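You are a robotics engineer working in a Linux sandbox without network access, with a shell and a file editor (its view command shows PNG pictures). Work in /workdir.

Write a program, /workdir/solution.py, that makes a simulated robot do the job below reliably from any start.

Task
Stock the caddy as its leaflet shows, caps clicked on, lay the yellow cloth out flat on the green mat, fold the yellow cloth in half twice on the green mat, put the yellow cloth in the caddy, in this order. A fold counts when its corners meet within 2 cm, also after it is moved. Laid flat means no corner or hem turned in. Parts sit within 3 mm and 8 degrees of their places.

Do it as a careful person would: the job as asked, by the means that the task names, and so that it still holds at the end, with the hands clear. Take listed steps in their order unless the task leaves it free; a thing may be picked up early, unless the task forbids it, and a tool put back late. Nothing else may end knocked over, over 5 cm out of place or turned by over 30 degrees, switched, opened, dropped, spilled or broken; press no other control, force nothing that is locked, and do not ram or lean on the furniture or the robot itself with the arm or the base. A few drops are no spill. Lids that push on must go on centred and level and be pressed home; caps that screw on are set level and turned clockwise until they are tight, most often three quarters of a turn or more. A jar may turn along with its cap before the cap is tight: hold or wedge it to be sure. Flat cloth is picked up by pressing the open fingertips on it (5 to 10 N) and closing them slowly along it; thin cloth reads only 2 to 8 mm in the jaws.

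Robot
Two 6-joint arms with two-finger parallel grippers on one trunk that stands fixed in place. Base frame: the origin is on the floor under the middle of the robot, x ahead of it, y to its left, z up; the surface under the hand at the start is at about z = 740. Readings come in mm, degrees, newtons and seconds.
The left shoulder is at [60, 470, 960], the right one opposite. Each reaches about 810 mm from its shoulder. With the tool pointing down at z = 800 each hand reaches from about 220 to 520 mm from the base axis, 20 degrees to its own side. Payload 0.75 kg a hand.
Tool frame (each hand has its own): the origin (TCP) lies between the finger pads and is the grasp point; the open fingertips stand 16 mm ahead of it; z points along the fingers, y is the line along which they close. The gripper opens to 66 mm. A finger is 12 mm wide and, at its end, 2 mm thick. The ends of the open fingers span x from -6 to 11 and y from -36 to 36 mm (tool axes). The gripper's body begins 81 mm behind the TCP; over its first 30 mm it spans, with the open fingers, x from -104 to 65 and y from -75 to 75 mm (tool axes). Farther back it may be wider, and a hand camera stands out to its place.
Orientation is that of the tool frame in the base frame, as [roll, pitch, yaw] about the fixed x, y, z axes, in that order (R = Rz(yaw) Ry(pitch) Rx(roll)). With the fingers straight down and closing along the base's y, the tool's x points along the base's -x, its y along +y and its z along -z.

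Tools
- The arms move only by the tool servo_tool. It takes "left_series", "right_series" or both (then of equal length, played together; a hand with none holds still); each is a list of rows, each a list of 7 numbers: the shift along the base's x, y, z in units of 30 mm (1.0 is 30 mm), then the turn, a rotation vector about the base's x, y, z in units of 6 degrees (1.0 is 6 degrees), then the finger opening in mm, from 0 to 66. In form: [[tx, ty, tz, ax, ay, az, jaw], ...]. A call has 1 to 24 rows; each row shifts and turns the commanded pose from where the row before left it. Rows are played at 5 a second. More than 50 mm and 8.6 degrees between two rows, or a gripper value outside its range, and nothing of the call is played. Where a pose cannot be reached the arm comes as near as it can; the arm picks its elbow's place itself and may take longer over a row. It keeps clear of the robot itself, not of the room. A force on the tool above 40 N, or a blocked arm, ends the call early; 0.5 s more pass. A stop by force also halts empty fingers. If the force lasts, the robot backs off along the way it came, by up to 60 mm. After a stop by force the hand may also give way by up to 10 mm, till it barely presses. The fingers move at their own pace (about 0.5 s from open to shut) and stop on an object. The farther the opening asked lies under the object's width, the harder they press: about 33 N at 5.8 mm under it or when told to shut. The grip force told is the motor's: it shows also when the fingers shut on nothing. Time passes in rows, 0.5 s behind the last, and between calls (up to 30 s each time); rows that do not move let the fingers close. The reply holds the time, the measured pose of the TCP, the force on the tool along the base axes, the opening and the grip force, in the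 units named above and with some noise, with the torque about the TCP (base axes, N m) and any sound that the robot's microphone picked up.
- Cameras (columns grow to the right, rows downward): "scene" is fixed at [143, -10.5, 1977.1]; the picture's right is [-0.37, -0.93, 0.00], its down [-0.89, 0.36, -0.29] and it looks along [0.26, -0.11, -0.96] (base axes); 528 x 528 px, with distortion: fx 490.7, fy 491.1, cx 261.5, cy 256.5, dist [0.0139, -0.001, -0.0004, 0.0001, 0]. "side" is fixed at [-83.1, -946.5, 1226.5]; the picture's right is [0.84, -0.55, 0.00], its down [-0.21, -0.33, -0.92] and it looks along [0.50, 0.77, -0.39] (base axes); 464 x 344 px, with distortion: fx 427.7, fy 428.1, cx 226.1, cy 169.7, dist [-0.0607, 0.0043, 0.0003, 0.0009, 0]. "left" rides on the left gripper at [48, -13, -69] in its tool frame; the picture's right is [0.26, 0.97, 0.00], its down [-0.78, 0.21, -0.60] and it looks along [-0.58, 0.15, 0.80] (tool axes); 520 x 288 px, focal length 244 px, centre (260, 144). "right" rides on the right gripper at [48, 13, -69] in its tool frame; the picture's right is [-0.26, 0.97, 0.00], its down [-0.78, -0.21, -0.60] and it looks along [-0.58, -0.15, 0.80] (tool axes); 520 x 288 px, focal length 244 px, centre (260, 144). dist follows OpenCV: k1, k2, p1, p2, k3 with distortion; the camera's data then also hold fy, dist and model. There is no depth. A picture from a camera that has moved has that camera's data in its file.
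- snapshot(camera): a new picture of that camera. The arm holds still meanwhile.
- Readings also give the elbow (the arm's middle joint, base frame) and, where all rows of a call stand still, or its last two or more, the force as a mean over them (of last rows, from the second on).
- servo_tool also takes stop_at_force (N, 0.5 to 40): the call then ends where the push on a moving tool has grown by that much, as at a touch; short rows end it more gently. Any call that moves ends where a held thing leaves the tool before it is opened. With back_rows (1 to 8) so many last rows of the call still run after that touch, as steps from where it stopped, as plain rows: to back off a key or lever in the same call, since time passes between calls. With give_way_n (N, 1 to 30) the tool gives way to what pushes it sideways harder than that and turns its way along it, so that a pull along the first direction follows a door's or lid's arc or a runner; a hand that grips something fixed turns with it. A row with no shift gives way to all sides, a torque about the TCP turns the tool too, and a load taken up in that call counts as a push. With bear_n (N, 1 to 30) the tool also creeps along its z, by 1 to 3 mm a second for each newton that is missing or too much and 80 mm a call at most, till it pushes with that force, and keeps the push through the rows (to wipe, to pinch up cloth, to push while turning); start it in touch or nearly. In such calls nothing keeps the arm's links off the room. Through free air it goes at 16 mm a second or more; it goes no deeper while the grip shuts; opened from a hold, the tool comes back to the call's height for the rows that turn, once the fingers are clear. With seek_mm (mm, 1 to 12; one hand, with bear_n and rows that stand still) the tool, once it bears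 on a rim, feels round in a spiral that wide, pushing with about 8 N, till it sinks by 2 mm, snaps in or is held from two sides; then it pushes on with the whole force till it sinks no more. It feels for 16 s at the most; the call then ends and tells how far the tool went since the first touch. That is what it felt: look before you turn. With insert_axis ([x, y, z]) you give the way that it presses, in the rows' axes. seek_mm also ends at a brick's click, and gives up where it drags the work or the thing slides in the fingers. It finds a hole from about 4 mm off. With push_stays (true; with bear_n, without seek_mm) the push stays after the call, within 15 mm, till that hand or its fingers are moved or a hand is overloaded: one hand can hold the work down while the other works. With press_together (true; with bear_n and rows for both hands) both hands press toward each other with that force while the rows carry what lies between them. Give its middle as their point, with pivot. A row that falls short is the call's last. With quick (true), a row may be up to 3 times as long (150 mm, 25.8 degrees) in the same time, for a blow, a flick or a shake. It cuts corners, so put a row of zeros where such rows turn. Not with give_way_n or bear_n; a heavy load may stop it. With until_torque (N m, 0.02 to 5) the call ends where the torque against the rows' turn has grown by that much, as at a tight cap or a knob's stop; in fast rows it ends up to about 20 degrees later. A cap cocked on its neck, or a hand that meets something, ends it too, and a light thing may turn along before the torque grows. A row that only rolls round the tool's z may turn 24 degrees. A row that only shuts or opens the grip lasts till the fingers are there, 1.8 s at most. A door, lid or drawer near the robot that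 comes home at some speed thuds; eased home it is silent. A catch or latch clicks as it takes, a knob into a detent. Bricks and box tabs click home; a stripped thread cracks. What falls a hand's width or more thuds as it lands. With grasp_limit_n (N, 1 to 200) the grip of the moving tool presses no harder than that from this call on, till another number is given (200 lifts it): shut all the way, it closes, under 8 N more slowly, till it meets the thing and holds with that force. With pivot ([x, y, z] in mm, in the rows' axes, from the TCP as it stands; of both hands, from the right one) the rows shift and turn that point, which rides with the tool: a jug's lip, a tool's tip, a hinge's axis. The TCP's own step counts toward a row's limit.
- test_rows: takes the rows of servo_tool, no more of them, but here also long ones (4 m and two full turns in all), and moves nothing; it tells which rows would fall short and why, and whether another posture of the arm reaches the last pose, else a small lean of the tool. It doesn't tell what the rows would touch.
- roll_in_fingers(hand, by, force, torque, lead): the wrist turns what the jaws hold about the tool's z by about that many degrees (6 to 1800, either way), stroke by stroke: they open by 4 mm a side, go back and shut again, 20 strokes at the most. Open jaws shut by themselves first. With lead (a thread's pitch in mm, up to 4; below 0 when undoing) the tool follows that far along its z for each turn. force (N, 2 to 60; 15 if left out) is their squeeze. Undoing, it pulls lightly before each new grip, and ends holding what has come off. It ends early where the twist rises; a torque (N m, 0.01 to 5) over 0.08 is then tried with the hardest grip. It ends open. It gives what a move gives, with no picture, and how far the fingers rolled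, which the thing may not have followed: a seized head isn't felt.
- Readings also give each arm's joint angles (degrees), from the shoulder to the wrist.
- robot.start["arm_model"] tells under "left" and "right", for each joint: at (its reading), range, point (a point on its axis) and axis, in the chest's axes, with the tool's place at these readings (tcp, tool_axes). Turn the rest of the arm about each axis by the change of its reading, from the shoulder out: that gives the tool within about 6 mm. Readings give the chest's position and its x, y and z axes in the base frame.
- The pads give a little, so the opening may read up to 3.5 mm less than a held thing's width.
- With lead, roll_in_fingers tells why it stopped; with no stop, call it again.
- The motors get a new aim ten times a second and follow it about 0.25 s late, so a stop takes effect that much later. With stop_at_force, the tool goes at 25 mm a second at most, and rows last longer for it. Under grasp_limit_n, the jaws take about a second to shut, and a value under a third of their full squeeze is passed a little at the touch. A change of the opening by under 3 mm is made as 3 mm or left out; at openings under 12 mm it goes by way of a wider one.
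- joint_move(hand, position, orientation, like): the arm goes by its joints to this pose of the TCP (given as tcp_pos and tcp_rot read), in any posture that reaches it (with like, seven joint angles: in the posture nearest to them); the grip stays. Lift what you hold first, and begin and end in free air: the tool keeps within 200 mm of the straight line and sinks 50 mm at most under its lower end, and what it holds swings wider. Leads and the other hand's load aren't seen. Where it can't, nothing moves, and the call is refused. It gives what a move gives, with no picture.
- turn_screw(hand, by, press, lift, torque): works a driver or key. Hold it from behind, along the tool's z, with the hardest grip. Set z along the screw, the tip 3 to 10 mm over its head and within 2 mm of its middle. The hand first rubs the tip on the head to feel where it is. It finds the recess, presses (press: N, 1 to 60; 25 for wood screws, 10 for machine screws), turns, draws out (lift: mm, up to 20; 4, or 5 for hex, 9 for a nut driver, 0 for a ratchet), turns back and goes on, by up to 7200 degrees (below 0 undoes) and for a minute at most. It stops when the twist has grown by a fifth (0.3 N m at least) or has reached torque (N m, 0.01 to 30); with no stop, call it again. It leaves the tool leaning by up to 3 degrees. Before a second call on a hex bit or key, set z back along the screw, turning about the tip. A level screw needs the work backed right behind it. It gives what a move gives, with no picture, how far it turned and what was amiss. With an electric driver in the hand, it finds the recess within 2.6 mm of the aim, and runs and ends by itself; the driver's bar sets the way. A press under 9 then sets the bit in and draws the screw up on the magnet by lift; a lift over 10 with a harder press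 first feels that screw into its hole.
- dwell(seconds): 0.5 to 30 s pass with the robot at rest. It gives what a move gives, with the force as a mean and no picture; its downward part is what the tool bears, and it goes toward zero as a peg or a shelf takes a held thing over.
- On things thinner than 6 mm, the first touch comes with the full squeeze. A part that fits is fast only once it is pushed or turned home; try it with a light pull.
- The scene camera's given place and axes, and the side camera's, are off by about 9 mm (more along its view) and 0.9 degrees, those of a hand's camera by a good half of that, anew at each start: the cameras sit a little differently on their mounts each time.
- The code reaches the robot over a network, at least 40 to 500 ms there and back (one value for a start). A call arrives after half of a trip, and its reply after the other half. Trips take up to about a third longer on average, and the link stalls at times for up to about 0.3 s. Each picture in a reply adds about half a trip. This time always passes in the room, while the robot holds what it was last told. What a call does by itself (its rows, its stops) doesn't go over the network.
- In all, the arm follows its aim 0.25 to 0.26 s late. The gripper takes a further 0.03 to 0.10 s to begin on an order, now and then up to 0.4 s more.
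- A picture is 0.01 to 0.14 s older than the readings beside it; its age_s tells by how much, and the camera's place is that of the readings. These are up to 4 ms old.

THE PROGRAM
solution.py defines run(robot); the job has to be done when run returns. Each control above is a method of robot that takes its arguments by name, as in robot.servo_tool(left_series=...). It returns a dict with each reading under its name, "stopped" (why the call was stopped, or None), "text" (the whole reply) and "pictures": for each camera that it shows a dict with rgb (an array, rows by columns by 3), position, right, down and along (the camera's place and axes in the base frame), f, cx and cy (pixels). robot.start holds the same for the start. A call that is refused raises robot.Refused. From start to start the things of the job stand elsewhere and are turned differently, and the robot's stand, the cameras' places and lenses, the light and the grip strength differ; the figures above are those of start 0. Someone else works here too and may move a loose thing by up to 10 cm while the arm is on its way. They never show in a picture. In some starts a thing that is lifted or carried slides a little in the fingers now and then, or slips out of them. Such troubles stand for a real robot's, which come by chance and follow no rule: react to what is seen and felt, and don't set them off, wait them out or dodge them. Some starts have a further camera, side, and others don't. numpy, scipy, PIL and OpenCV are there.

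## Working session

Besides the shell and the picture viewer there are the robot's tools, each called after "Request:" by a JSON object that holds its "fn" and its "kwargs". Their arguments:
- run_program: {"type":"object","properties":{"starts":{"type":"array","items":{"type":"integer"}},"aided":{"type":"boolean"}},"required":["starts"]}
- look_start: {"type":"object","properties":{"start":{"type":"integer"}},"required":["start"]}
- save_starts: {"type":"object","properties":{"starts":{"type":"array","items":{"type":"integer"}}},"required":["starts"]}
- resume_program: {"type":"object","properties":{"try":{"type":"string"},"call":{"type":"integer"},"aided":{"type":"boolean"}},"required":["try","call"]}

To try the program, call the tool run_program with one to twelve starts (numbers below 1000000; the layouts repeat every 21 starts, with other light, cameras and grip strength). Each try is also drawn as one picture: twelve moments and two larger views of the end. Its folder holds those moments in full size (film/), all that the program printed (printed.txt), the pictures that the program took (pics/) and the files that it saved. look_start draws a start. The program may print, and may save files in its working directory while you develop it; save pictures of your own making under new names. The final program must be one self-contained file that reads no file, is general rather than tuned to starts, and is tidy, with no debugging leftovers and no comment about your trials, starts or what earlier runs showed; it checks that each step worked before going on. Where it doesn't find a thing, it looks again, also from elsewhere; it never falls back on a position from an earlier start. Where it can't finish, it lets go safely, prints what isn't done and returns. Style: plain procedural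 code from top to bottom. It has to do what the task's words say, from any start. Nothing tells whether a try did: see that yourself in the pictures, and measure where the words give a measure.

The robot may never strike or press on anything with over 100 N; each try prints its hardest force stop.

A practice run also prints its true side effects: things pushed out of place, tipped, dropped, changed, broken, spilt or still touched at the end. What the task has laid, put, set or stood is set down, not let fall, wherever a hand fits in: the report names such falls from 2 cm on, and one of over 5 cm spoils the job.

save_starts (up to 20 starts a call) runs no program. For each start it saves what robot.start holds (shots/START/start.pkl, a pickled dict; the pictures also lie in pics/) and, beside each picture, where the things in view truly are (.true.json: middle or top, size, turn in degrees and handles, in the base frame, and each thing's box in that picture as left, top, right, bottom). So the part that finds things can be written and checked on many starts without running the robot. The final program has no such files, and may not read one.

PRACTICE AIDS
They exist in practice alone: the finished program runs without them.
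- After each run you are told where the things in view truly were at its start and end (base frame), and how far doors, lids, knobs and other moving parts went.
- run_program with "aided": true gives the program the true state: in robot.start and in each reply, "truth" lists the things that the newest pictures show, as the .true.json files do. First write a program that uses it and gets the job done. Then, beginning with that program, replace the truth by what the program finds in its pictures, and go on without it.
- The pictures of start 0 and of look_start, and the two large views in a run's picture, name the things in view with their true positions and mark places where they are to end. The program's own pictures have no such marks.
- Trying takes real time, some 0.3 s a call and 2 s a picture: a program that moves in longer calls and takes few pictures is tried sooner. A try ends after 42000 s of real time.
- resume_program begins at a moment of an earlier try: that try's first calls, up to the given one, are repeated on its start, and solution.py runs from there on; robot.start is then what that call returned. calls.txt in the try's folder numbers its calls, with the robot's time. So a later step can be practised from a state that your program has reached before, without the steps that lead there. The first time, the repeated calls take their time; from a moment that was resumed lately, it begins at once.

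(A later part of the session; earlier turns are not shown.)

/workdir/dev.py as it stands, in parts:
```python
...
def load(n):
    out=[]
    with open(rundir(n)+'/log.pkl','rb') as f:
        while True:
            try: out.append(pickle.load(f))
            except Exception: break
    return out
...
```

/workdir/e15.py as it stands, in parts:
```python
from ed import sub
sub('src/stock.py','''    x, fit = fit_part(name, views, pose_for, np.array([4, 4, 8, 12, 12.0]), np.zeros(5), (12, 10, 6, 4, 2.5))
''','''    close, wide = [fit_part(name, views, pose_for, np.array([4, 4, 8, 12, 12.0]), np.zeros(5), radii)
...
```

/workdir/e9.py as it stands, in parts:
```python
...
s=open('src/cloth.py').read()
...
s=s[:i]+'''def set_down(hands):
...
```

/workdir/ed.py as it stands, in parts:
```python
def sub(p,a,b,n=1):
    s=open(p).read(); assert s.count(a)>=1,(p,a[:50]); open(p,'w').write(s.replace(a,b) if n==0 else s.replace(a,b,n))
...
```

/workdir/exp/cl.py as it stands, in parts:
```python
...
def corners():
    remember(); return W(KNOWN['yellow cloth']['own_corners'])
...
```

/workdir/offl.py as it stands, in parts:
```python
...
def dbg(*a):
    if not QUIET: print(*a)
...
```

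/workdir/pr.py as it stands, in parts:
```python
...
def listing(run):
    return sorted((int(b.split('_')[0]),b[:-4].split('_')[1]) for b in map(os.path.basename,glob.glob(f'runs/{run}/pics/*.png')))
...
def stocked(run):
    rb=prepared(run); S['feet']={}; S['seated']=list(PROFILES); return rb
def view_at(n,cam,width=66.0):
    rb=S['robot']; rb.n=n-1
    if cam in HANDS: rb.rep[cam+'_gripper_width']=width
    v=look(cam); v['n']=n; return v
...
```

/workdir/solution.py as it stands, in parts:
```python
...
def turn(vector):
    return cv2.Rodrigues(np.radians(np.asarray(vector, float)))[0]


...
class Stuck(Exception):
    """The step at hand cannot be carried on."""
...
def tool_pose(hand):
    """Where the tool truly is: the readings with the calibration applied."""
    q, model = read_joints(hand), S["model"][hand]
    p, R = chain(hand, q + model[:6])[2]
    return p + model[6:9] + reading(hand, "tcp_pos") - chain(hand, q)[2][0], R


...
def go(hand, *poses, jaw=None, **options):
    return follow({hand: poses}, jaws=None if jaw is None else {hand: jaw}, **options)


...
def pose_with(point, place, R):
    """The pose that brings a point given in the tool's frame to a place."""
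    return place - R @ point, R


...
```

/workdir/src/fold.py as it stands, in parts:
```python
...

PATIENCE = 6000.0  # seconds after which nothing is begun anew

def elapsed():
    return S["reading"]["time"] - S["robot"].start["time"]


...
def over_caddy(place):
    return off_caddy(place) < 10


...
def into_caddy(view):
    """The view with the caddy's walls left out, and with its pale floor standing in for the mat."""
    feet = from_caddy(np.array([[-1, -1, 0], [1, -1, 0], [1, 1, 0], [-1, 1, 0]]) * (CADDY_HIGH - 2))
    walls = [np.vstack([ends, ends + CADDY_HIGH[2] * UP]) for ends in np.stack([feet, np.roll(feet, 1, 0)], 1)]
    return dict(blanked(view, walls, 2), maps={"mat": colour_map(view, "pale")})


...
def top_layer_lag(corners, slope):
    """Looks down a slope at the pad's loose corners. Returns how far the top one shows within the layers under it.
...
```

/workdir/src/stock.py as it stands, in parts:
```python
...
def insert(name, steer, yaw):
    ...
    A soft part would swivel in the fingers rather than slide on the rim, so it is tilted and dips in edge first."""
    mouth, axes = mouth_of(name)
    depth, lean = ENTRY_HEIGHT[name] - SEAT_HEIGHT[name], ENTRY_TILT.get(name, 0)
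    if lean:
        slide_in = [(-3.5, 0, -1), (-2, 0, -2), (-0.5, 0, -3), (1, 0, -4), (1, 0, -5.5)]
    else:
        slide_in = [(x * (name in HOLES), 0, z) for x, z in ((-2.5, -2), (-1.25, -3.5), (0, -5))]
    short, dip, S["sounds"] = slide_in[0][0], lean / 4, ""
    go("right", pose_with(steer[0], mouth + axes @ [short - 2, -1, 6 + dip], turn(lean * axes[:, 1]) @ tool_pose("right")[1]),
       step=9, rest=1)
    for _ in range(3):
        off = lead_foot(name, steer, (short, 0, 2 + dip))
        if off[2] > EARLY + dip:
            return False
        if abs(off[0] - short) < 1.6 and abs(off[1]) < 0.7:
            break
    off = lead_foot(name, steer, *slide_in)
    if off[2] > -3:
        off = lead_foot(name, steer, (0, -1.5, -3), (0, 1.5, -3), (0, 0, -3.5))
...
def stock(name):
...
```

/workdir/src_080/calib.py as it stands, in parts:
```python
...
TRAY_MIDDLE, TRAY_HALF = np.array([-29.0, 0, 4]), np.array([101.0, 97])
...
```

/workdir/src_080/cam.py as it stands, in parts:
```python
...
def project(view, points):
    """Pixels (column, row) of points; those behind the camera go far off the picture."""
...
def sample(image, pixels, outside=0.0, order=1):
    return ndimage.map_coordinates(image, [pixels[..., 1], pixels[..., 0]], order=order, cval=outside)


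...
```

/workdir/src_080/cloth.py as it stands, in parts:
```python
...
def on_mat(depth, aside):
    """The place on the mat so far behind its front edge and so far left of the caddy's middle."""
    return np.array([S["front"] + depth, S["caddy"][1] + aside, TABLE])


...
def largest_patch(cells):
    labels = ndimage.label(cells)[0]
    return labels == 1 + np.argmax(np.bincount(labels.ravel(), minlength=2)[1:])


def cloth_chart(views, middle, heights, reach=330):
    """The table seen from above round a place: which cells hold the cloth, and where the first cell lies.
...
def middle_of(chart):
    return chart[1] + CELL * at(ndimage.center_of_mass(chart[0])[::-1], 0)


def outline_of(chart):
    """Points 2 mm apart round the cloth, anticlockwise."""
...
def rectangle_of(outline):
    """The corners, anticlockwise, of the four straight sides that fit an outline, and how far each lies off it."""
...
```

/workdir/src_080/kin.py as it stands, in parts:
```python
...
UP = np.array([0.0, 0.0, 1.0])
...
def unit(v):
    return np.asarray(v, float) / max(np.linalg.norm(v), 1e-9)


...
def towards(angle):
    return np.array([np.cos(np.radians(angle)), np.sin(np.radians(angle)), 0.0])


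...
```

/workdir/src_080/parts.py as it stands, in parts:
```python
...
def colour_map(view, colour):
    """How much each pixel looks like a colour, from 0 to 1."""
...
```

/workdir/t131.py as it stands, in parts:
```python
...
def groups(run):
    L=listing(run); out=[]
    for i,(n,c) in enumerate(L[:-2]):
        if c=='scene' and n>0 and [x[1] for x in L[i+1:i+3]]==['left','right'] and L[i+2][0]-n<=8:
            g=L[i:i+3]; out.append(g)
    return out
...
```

View /workdir/v/mg.png

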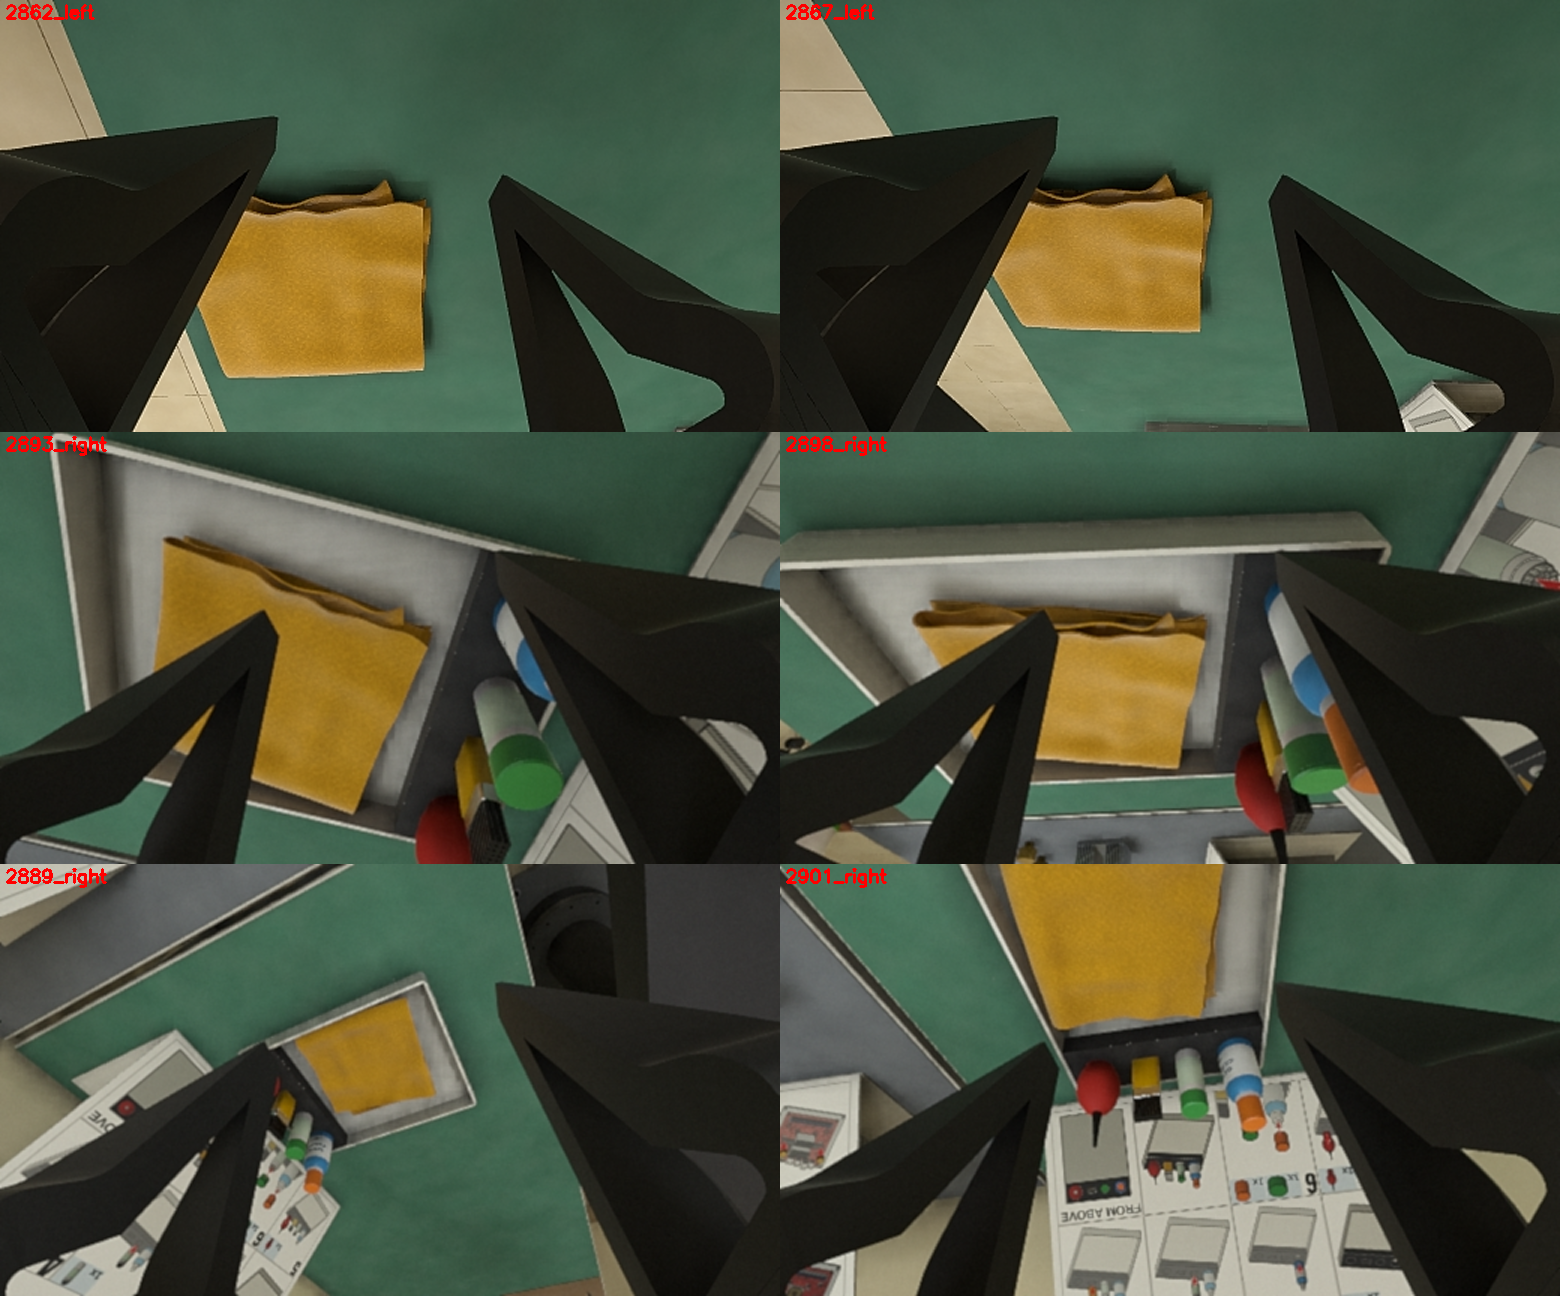

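```bash
cd /workdir && sed -n 318,394p src/fold.py; cat t141.py | head -60; ls v/*.pkl | head -40
```

```text
# ---------------------------------------------------------------- folding the cloth and putting it away

END_OPENING, SCOOP_OPENING = 56.0, 36.0


def side_of(corners, azimuth):
    """The middle of the side that faces an azimuth, and the direction from there into the cloth."""
    middles = (corners + np.roll(corners, -1, 0)) / 2
    i = np.argmax(middles @ towards(azimuth))
    return middles[i], unit(middles[i - 2] - middles[i])


def into_caddy(view):
    """The view with the caddy's walls left out, and with its pale floor standing in for the mat."""
    feet = from_caddy(np.array([[-1, -1, 0], [1, -1, 0], [1, 1, 0], [-1, 1, 0]]) * (CADDY_HIGH - 2))
    walls = [np.vstack([ends, ends + CADDY_HIGH[2] * UP]) for ends in np.stack([feet, np.roll(feet, 1, 0)], 1)]
    return dict(blanked(view, walls, 2), maps={"mat": colour_map(view, "pale")})


def overshoot(corners):
    """How far the second fold, if it has just been made, has carried the upper corners past the lower ones."""
    if "lower corner" not in S:
        return 0
    corner, along = S.pop("lower corner")
    return (corners[np.linalg.norm(corners - corner, axis=1).argmin()] - corner) @ along


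def top_layer_lag(corners, slope):
    """Looks down a slope at the pad's loose corners. Returns how far the top one shows within the layers under it.

    The top layer is the plain surface that ends at the pad's outline or at the shadow under its own hem."""
    i, steps = np.argmax(corners @ towards(45)), np.arange(-110, 20.0)
    corner, axes = corners[i] + 12 * UP, [unit(corners[i] - corners[i - k]) for k in (1, 3)]
    view = peer_at(corner - 18 * sum(axes), [0, -1, -slope])
    pixels = project(view, corner + steps[:, None, None] * axes[0] + steps[:, None] * axes[1])
    cloth = sample(colour_map(view, "cloth"), pixels) > 0.4
    shade = np.log(ndimage.gaussian_filter(sample(view["rgb"][..., :2].mean(2), pixels), 0.8) + 5)
    plain = ndimage.binary_opening(cloth & (ndimage.grey_closing(shade, 9) - shade < 0.06), np.ones((9, 9)))
    if not plain.any():
        return np.inf
    top, all_layers = np.argwhere(largest_patch(plain)), np.argwhere(cloth)
    tip = top[top.sum(1).argmax()]
    dbg("  lag", all_layers[(all_layers > tip - 25).all(1)].max(0) - tip)
    return np.linalg.norm(all_layers[(all_layers > tip - 25).all(1)].max(0) - tip)


def corners_meet(corners, allowance):
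    """Checks the pad's loose corners from high up, and then from lower down, where a corner that stands up shows."""
    for slope, limit in ((2, 20.5 + allowance), (1, 28 + 3 * allowance)):
        lag = top_layer_lag(corners, slope)
        report("LAG%d" % slope)
        print(f"The top corner shows {lag:.0f} mm within the pad's outline; {limit:.0f} mm will do from there.")
        if lag > limit:
            return False
    return True


def see_folded(folds):
    """Looks at the cloth. Returns its corners and the views if it lies folded so many times with its edges flush."""
    views, middle = find_cloth()
    height = 2 + 4 * folds
    if over_caddy(middle):
        views, height = [into_caddy(view) for view in views], height + TRAY_MIDDLE[2]
    corners, flaw = rectangle_of(outline_of(cloth_chart(views, middle, (height,))))
    sides = np.sort(sides_of(corners)) - SIDE / np.array([2, 2, folds, folds])
    if folds == 1:
        excess = flaw - 7.8, -8 - sides.min(), sides[1] - 9, sides[3] - 14
    else:
        excess = flaw - 14, -13 - sides.min(), sides.max() - 16, overshoot(corners) - 12.5
    report("FOLD%d" % folds); dbg("  area", 0, "flaw", round(flaw, 1), sides_of(corners).round(), corners[:, :2].round().tolist(), np.round(excess))
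    flush = max(excess) < leeway()
    print(f"Fold {folds} {'lies flush' if flush else 'is askew'}; its edges are straight within {flaw:.0f} mm.")
    return (corners, views) if flush else None


def ready(poses, opening, corners, views):
import pickle,glob,re,numpy as np,sys
def sides(c): return np.linalg.norm(c-np.roll(c,-1,0),axis=1)
for run in sys.argv[1:]:
  for f in sorted(glob.glob(f'v/groups_{run}_start*.pkl')):
    G=pickle.load(open(f,'rb')); k=f[-7:-4]
    for a,b in zip(G,G[1:]):
        if 0.45<a['area']<0.58 and a['flaw']<12 and b['area']<0.4 and a['corners'][:,0].max()<480 and abs(sides(a['corners']).max()-300)<12:
            A,B=a['corners'],b['corners']
            def cor(C,d): return C[np.argmax(C[:,:2]@np.array(d))]
            al=(cor(A,(1,1))+cor(A,(-1,1))-cor(A,(1,-1))-cor(A,(-1,-1))); al/=np.linalg.norm(al); ac=np.cross(al,[0,0,1])
            o=[(cor(B,d)-cor(A,d)) for d in ((1,1),(-1,1))]
            print(k,b['g'][0][0],'f1 %.0f'%a['flaw'],'len %.0f'%sides(A).max(),'| flaw %2.0f'%b['flaw'],sides(B).round(),'far: along %3.0f across %3.0f   near: along %3.0f across %3.0f'%(o[0]@al,o[0]@ac,o[1]@al,o[1]@ac))
v/flat_103.pkl
v/flat_109.pkl
v/groups_069_start127.pkl
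v/groups_069_start128.pkl
v/groups_069_start129.pkl
v/groups_069_start130.pkl
v/groups_069_start131.pkl
v/groups_069_start132.pkl
v/groups_069_start133.pkl
v/groups_069_start134.pkl
v/groups_069_start135.pkl
v/groups_069_start137.pkl
v/groups_069_start138.pkl
v/groups_073_start139.pkl
v/groups_073_start140.pkl
v/groups_073_start142.pkl
v/groups_073_start143.pkl
v/groups_073_start144.pkl
v/groups_073_start145.pkl
v/groups_073_start146.pkl
v/groups_073_start147.pkl
v/groups_073_start148.pkl
v/groups_073_start149.pkl
v/groups_073_start150.pkl
v/prep_066_start103.pkl
v/prep_066_start104.pkl
v/prep_066_start105.pkl
v/prep_066_start106.pkl
v/prep_066_start107.pkl
v/prep_066_start108.pkl
v/prep_066_start109.pkl
v/prep_066_start110.pkl
v/prep_066_start111.pkl
v/prep_066_start112.pkl
v/prep_066_start113.pkl
v/prep_066_start114.pkl
v/prep_069_start127.pkl
v/prep_069_start128.pkl
v/prep_069_start129.pkl
v/prep_069_start130.pkl
```

```bash
cd /workdir && cat t125.py | head -60; cat t124.py | head -40; sed -n '/^def peer_at/,/^$/p' src/cloth.py; ls v/views068*; cat t131.py | head -40
```

```text
from offl import *
import pickle,sys
V=pickle.load(open('views068b.pkl','rb'))
def sp(c,k): return np.linalg.norm(c[:,None,:k]-c[None,:,:k],axis=2).max()
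def lag_of(v,draw=False):
    corners=v['corners']; view=v['view']
    i, steps = np.argmax(corners @ towards(45)), np.arange(-55, 20.0)
    corner, axes = corners[i] + 12 * UP, [unit(corners[i] - corners[i - k]) for k in (1, 3)]
    pixels = project(view, corner + steps[:, None, None] * axes[0] + steps[:, None] * axes[1])
    cloth = sample(v['cloth'], pixels) > 0.4
    shade = np.log(ndimage.gaussian_filter(sample(view["rgb"][..., :2].mean(2), pixels), 0.8) + 5)
    plain = ndimage.binary_opening(cloth & (ndimage.grey_closing(shade, 9) - shade < 0.06), np.ones((9, 9)))
    if not plain.any(): return np.inf,None,None
    top, all_layers = np.argwhere(largest_patch(plain)), np.argwhere(cloth)
    tip = top[top.sum(1).argmax()]
    far=all_layers[(all_layers > tip - 25).all(1)].max(0)
    return np.linalg.norm(far - tip), pixels[tuple(tip)], pixels[tuple(far)]
def tile(v,S_=4,R=45):
    view=v['view']; c=v['corners']; i=np.argmax(c@towards(45)); u=project(view,c[i]+12*UP-[10,10,0])
    M=np.array([[S_,0,S_*(R-u[0])],[0,S_,S_*(R-u[1])]],float)
    im=cv2.warpAffine(np.ascontiguousarray(view['rgb']).astype(np.uint8),M,(2*R*S_,2*R*S_),flags=cv2.INTER_CUBIC)
    f=lambda p:tuple(int(x) for x in M@[*p,1])
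    lag,a,b=lag_of(v)
    for p,col in zip(v['true'],((255,0,0),(0,255,255),(0,0,255),(255,0,255))): cv2.circle(im,f(project(view,p)),3,col,-1)
    if a is not None: cv2.line(im,f(a),f(b),(0,0,0),1)
    t=v['true']; d=(t[3]-t[0]).astype(int)
    cv2.putText(im,'%s.%d %s 2D%.0f 3D%.0f seen%.0f'%(v['run'][9:],v['cyc'],v['k'],sp(t,2),sp(t,3),lag),(3,16),0,0.55,(255,255,255),2)
    cv2.putText(im,'%s.%d %s 2D%.0f 3D%.0f seen%.0f'%(v['run'][9:],v['cyc'],v['k'],sp(t,2),sp(t,3),lag),(3,16),0,0.55,(0,0,0),1)
    return im
if __name__=='__main__':
    W=[v for v in V if (v['where'],v['k'])==(sys.argv[1],sys.argv[2])]
    for v in W:
        t=v['true']; print(v['run'][9:],v['cyc'],(t[2]-t[0]).astype(int),(t[3]-t[0]).astype(int),'2D %.0f 3D %.1f seen %.0f'%(sp(t,2),sp(t,3),lag_of(v)[0]),v['view']['R'][:,2].round(2),np.linalg.norm(v['view']['t']-t[0]).round())
    T=[tile(v) for v in W]; T+=[T[0]*0]*(-len(T)%5)
    cv2.imwrite('v/c.png',np.vstack([np.hstack(T[i:i+5]) for i in range(0,len(T),5)])[...,::-1])
# cache the close corner views of run 068
from offl import *
import pickle
V=pickle.load(open('views068.pkl','rb'))
for run in sorted({v['run'] for v in V}):
    vs,kn=views_of('runs/'+run,['left','right'])
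    for v in V:
        if v['run']==run:
            w=[w for w in vs if w['n']<=v['n']][-1]
            v['view']={k:w[k] for k in w if k not in('truth','maps')}; v['cloth']=colour_map(w,'cloth'); v['gap']=v['n']-w['n']
    print(run,[(v['where'],v['k'],v['gap'],v['view']['name']) for v in V if v['run']==run][:8])
pickle.dump(V,open('views068b.pkl','wb'))
def peer_at(target, direction):
    """A close look at a place, as nearly along a direction as an arm can manage."""
    options = []
    for hand, azimuth, lean, distance in product(HANDS, range(-45, 61, 15), range(-35, 36, 7), (200, 240, 290, 350)):
        camera, R = camera_in_tool(hand), tool_frame(heading(direction) + azimuth, lean)
        pose = pose_with(camera["t"] + distance * camera["R"][:, 2], target, R)
        off_line = np.linalg.norm(R @ camera["R"][:, 2] - unit(direction))
        options.append((70 * off_line + distance / 8 + effort(hand, pose), hand, pose))
    _, hand, pose = min(options, key=lambda option: option[0])
    dbg("  peer", hand, round(_), pose[0].round(), (pose[1] @ camera_in_tool(hand)["R"][:, 2]).round(1))
    swing({other: PARKED[other] for other in HANDS if other != hand})
    swing({hand: shifted(pose, 40 * UP)}, OPEN)
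    go(hand, pose, rest=1)
    view = look(hand)
    lift_off([hand], 40)
    return view

# groups of find_cloth views in an unaided run: geometry of the folds
from pr import *
def groups(run):
    L=listing(run); out=[]
    for i,(n,c) in enumerate(L[:-2]):
        if c=='scene' and n>0 and [x[1] for x in L[i+1:i+3]]==['left','right'] and L[i+2][0]-n<=8:
            g=L[i:i+3]; out.append(g)
    return out
if __name__=='__main__':
  for k in sys.argv[1:]:
    run=os.environ.get('RUN','073')+'_start'+k; rb=stocked(run); res=[]
    for g in groups(run):
        if g[0][0]<200: continue
        views=[view_at(n,c) for n,c in g]
        ch=cloth_chart(views,on_mat(250,270),(10,),520); a=area_of(ch)
        if a<0.05: continue
        mid=middle_of(ch); folds=0 if a>0.62 else 1 if a>0.35 else 2; h=2+4*folds
        if over_caddy(mid): views,h=[into_caddy(v) for v in views],h+TRAY_MIDDLE[2]
        ch=cloth_chart(views,mid,(h,)); o=outline_of(ch)
        try: c,f=rectangle_of(o)
        except Exception: continue
        res.append(dict(g=g,area=area_of(ch),corners=c,flaw=f,mid=mid,h=h))
        if f<40: print(k,g[0][0],'area %.2f flaw %.0f'%(area_of(ch),f),sides_of(c).round(),c[:,:2].round().astype(int).tolist(),flush=True)
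    pickle.dump(res,open(f'v/groups_{run}.pkl','wb'))ls: cannot access 'v/views068*': No such file or directory
```

```bash
cd /workdir && cat > t151.py <<'E'
from pr import *
from t131 import groups
def sp(c,k): return np.linalg.norm(c[:,None,:k]-c[None,:,:k],axis=2).max()
def measures(corners,view,clothmap):
    i, steps = np.argmax(corners @ towards(45)), np.arange(-110, 20.0)
    corner, axes = corners[i] + 12 * UP, [unit(corners[i] - corners[i - k]) for k in (1, 3)]
    pixels = project(view, corner + steps[:, None, None] * axes[0] + steps[:, None] * axes[1])
    cloth = sample(clothmap, pixels) > 0.4
    shade = np.log(ndimage.gaussian_filter(sample(view["rgb"][..., :2].mean(2), pixels), 0.8) + 5)
    plain = ndimage.binary_opening(cloth & (ndimage.grey_closing(shade, 9) - shade < 0.06), np.ones((9, 9)))
    if not plain.any(): return 'noplain'
    top, all_layers = np.argwhere(largest_patch(plain)), np.argwhere(cloth)
    tip = top[top.sum(1).argmax()]
    near=all_layers[(all_layers > tip - 25).all(1)]-tip
    wide=all_layers[(all_layers > tip - 32).all(1)]-tip
    out=[]
    for k in (0,1):
        p=wide[np.argmax(wide[:,k]+0.01*wide[:,1-k])]; close=wide[wide[:,1-k]>wide[:,1-k].max()-14] if 0 else wide[wide[:,1-k]>-9]
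        out.append((int(p[k]-close[:,k].max()),int(p[1-k]),int(p[k])))
    return 'lag %2.0f'%np.linalg.norm(near.max(0)),['spike %d at %d,%d'%o for o in out if o[0]>1]
if sys.argv[1]=='068':
    for v in pickle.load(open('views068b.pkl','rb')):
        if v['k'] in 'AB': print(v['run'][9:],v['cyc'],v['where'],v['k'],v['view']['R'][:,2].round(1),'3D %.0f'%sp(v['true'],3),measures(v['corners'],v['view'],v['cloth']))
else:
  for run in sys.argv[1:]:
    rb=stocked(run); L=listing(run)
    for g in groups(run)[-2:]:
        views=[view_at(n,c) for n,c in g]
        ch=cloth_chart(views,on_mat(250,270),(10,),520); mid=middle_of(ch); h=10
        if over_caddy(mid): views,h=[into_caddy(v) for v in views],h+TRAY_MIDDLE[2]
        c,f=rectangle_of(outline_of(cloth_chart(views,mid,(h,))))
        nxt=[l for l in L if l[0]>g[-1][0] and l[1]!='scene'][:2]
        print(run,'caddy' if over_caddy(mid) else 'mat  ',[measures(c,v,colour_map(v,'cloth')) for v in (view_at(*l) for l in nxt)],flush=True)
E
(timeout 200 python3 t151.py 068 > v/a.txt 2>&1 &  timeout 280 python3 t151.py 080_start151 073_start{139,140,142,143,144,146,147,148,149,150} > v/b.txt 2>&1; wait); grep spike v/a.txt; grep -vc spike v/a.txt; cat v/b.txt
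```

```text
116 1 mat B [-0.  -0.7 -0.7] 3D 24 ('lag 29', ['spike 4 at -18,29'])
116 1 caddy B [ 0.1 -0.8 -0.5] 3D 14 ('lag 25', ['spike 3 at -27,26'])
118 1 mat B [-0.  -0.7 -0.7] 3D 22 ('lag 32', ['spike 3 at -19,32'])
118 1 caddy B [-0.  -0.6 -0.8] 3D 24 ('lag 30', ['spike 2 at -13,10'])
119 1 caddy B [ 0.  -0.7 -0.7] 3D 25 ('lag 30', ['spike 2 at -25,31'])
119 2 caddy A [-0.  -0.5 -0.9] 3D 18 ('lag 26', ['spike 2 at -17,26'])
119 2 caddy B [ 0.  -0.7 -0.7] 3D 18 ('lag 32', ['spike 3 at -19,32'])
120 1 mat B [-0.  -0.7 -0.7] 3D 15 ('lag 27', ['spike 5 at -26,28', 'spike 2 at -27,3'])
120 1 caddy A [-0.  -0.5 -0.9] 3D 18 ('lag 23', ['spike 3 at -31,24'])
120 1 caddy B [ 0.  -0.7 -0.7] 3D 18 ('lag 27', ['spike 3 at -27,28'])
121 1 caddy B [ 0.  -0.6 -0.8] 3D 19 ('lag 22', ['spike 2 at -11,22'])
123 1 mat B [-0.  -0.7 -0.7] 3D 12 ('lag 15', ['spike 2 at -17,15'])
126 1 mat B [-0.  -0.7 -0.7] 3D 16 ('lag 20', ['spike 2 at -15,20'])
126 1 caddy A [-0.  -0.5 -0.9] 3D 24 ('lag 26', ['spike 3 at -11,26'])
126 1 caddy B [ 0.  -0.7 -0.7] 3D 24 ('lag 34', ['spike 3 at -10,34'])
37
080_start151 mat   [('lag 20', ['spike 13 at -24,20']), ('lag 22', ['spike 12 at -21,22'])]
080_start151 caddy [('lag 17', ['spike 5 at -22,17']), ('lag 18', [])]
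073_start139 mat   [('lag 20', []), ('lag 22', [])]
073_start139 caddy [('lag 15', []), ('lag 17', [])]
073_start140 mat   [('lag 13', []), ('lag 14', [])]
073_start140 caddy [('lag 13', []), ('lag 18', ['spike 3 at -10,18'])]
073_start142 mat   [('lag 13', []), ('lag 14', [])]
073_start142 caddy [('lag 10', []), ('lag 16', [])]
073_start143 mat   [('lag 12', []), ('lag 14', [])]
073_start143 caddy [('lag 13', []), ('lag 17', [])]
073_start144 mat   [('lag  8', []), ('lag  8', [])]
073_start144 caddy [('lag  4', []), ('lag  7', [])]
073_start146 mat   [('lag  2', []), ('lag 10', [])]
073_start146 caddy [('lag 12', ['spike 2 at -26,3']), ('lag 13', [])]
073_start147 mat   [('lag 16', []), ('lag 17', [])]
073_start147 caddy [('lag 11', []), ('lag 15', [])]
073_start148 mat   [('lag 10', []), ('lag 11', [])]
073_start148 caddy [('lag 11', []), ('lag 13', [])]
073_start149 mat   [('lag 10', []), ('lag 10', [])]
073_start149 caddy [('lag 10', []), ('lag 12', [])]
073_start150 mat   [('lag 15', ['spike 2 at -30,3']), ('lag 18', ['spike 2 at -30,4'])]
073_start150 caddy [('lag 15', []), ('lag 16', [])]
```

```bash
cd /workdir && cat > e16.py <<'E'
from ed import sub
sub('src/fold.py','''    top, all_layers = np.argwhere(largest_patch(plain)), np.argwhere(cloth)
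    tip = top[top.sum(1).argmax()]
    dbg("  lag", all_layers[(all_layers > tip - 25).all(1)].max(0) - tip)
    return np.linalg.norm(all_layers[(all_layers > tip - 25).all(1)].max(0) - tip)
''','''    top = np.argwhere(largest_patch(plain))
    layers = np.argwhere(cloth) - top[top.sum(1).argmax()]
    others, near = [layers[(layers > -25).all(1)].max(0)], layers[(layers > -32).all(1)]
    for k in (0, 1):
        outermost = near[near[:, k].argmax()]
        if outermost[k] > near[near[:, 1 - k] > -9, k].max() + 6:
            others.append(outermost)
    return np.linalg.norm(others, axis=1).max()
''')
sub('src/fold.py','''    """Looks down a slope at the pad's loose corners. Returns how far the top one shows within the layers under it.

    The top layer is the plain surface that ends at the pad's outline or at the shadow under its own hem."""''','''    """Looks down a slope at the pad's loose corners. Returns how far the top one shows from the others.

    The top layer is the plain surface that ends at the pad's outline or at the shadow under its own hem.
    The other corners make the corner of that outline, or stick out of a hem beside it."""''')
sub('src/fold.py','''The top corner shows {lag:.0f} mm within the pad's outline; {limit:.0f} mm will do from there.''','''The top corner shows {lag:.0f} mm from the others; {limit:.0f} mm will do in this view.''')
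sub('src/fold.py','PATIENCE = 6000.0','PATIENCE = 9000.0')
sub('src/stock.py','''    go("right", pose_with(steer[0], mouth + axes @ [short - 2, -1, 6 + dip], turn(lean * axes[:, 1]) @ tool_pose("right")[1]),
       step=9, rest=1)
''','''    leaning = turn(lean * axes[:, 1]) @ tool_pose("right")[1]
    go("right", pose_with(steer[0], mouth + axes @ [short - 2, -1, 6 + dip], leaning), step=9, rest=1)
''')
E
python3 e16.py && python3 strip.py solution.py && python3 lint.py solution.py && python3 t129.py 2>&1 | tail -4; cp solution.py sol_081.py; rm -rf src_081; cp -r src src_081
cat > t152.py <<'E'
from pr import *
from t131 import groups
import offl
for run in sys.argv[1:]:
    rb=stocked(run); L=listing(run); g=groups(run)[-2]
    views=[view_at(n,c) for n,c in g]
    mid=middle_of(cloth_chart(views,on_mat(250,270),(10,),520)); c,f=rectangle_of(outline_of(cloth_chart(views,mid,(10,))))
    for l in [l for l in L if l[0]>g[-1][0] and l[1]!='scene'][:2]:
        v=view_at(*l); top_layer_lag.__globals__['peer_at']=lambda *a:v; print(run,round(top_layer_lag(c,2)),end='; ')
E
python3 t152.py 080_start151 073_start139 073_start150; echo
cat >> solution.py <<'E'


import os, time
def _clocks():
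    with open("clock.tmp", "w") as f: f.write("x")
    return np.array([time.time(), os.stat("clock.tmp").st_mtime])
_T0, _find_cloth = _clocks(), find_cloth
def find_cloth(*a, **k):
    if (_clocks() - _T0).max() > 4950 or elapsed() > 2900:
        raise Stuck("TEST CAP reached at %d real seconds" % (_clocks() - _T0).max())
    return _find_cloth(*a, **k)
E
grep -n "find_cloth" sol_081.py; python3 -c "
import importlib.util as u; s=u.spec_from_file_location('s','solution.py'); m=u.module_from_spec(s); s.loader.exec_module(m); print(m._clocks()-m._T0, m.run)"; rm -f clock.tmp
```

```text
2456 lines; longest 128
unused ['run']
duplicates []
   real lag inf
The top corner shows 10 mm from the others; 28 mm will do in this view.
The caddy is stocked, and the cloth lies folded in it.
9.675603866577148
080_start151 33; 080_start151 30; 073_start139 20; 073_start139 22; 073_start150 15; 073_start150 18; 
1617:def find_cloth():
2112:        views, middle = find_cloth()
2217:    views, middle = find_cloth()
[1.74999237e-04 8.46385956e-05] <function run at 0x7fcb90b87600>
```

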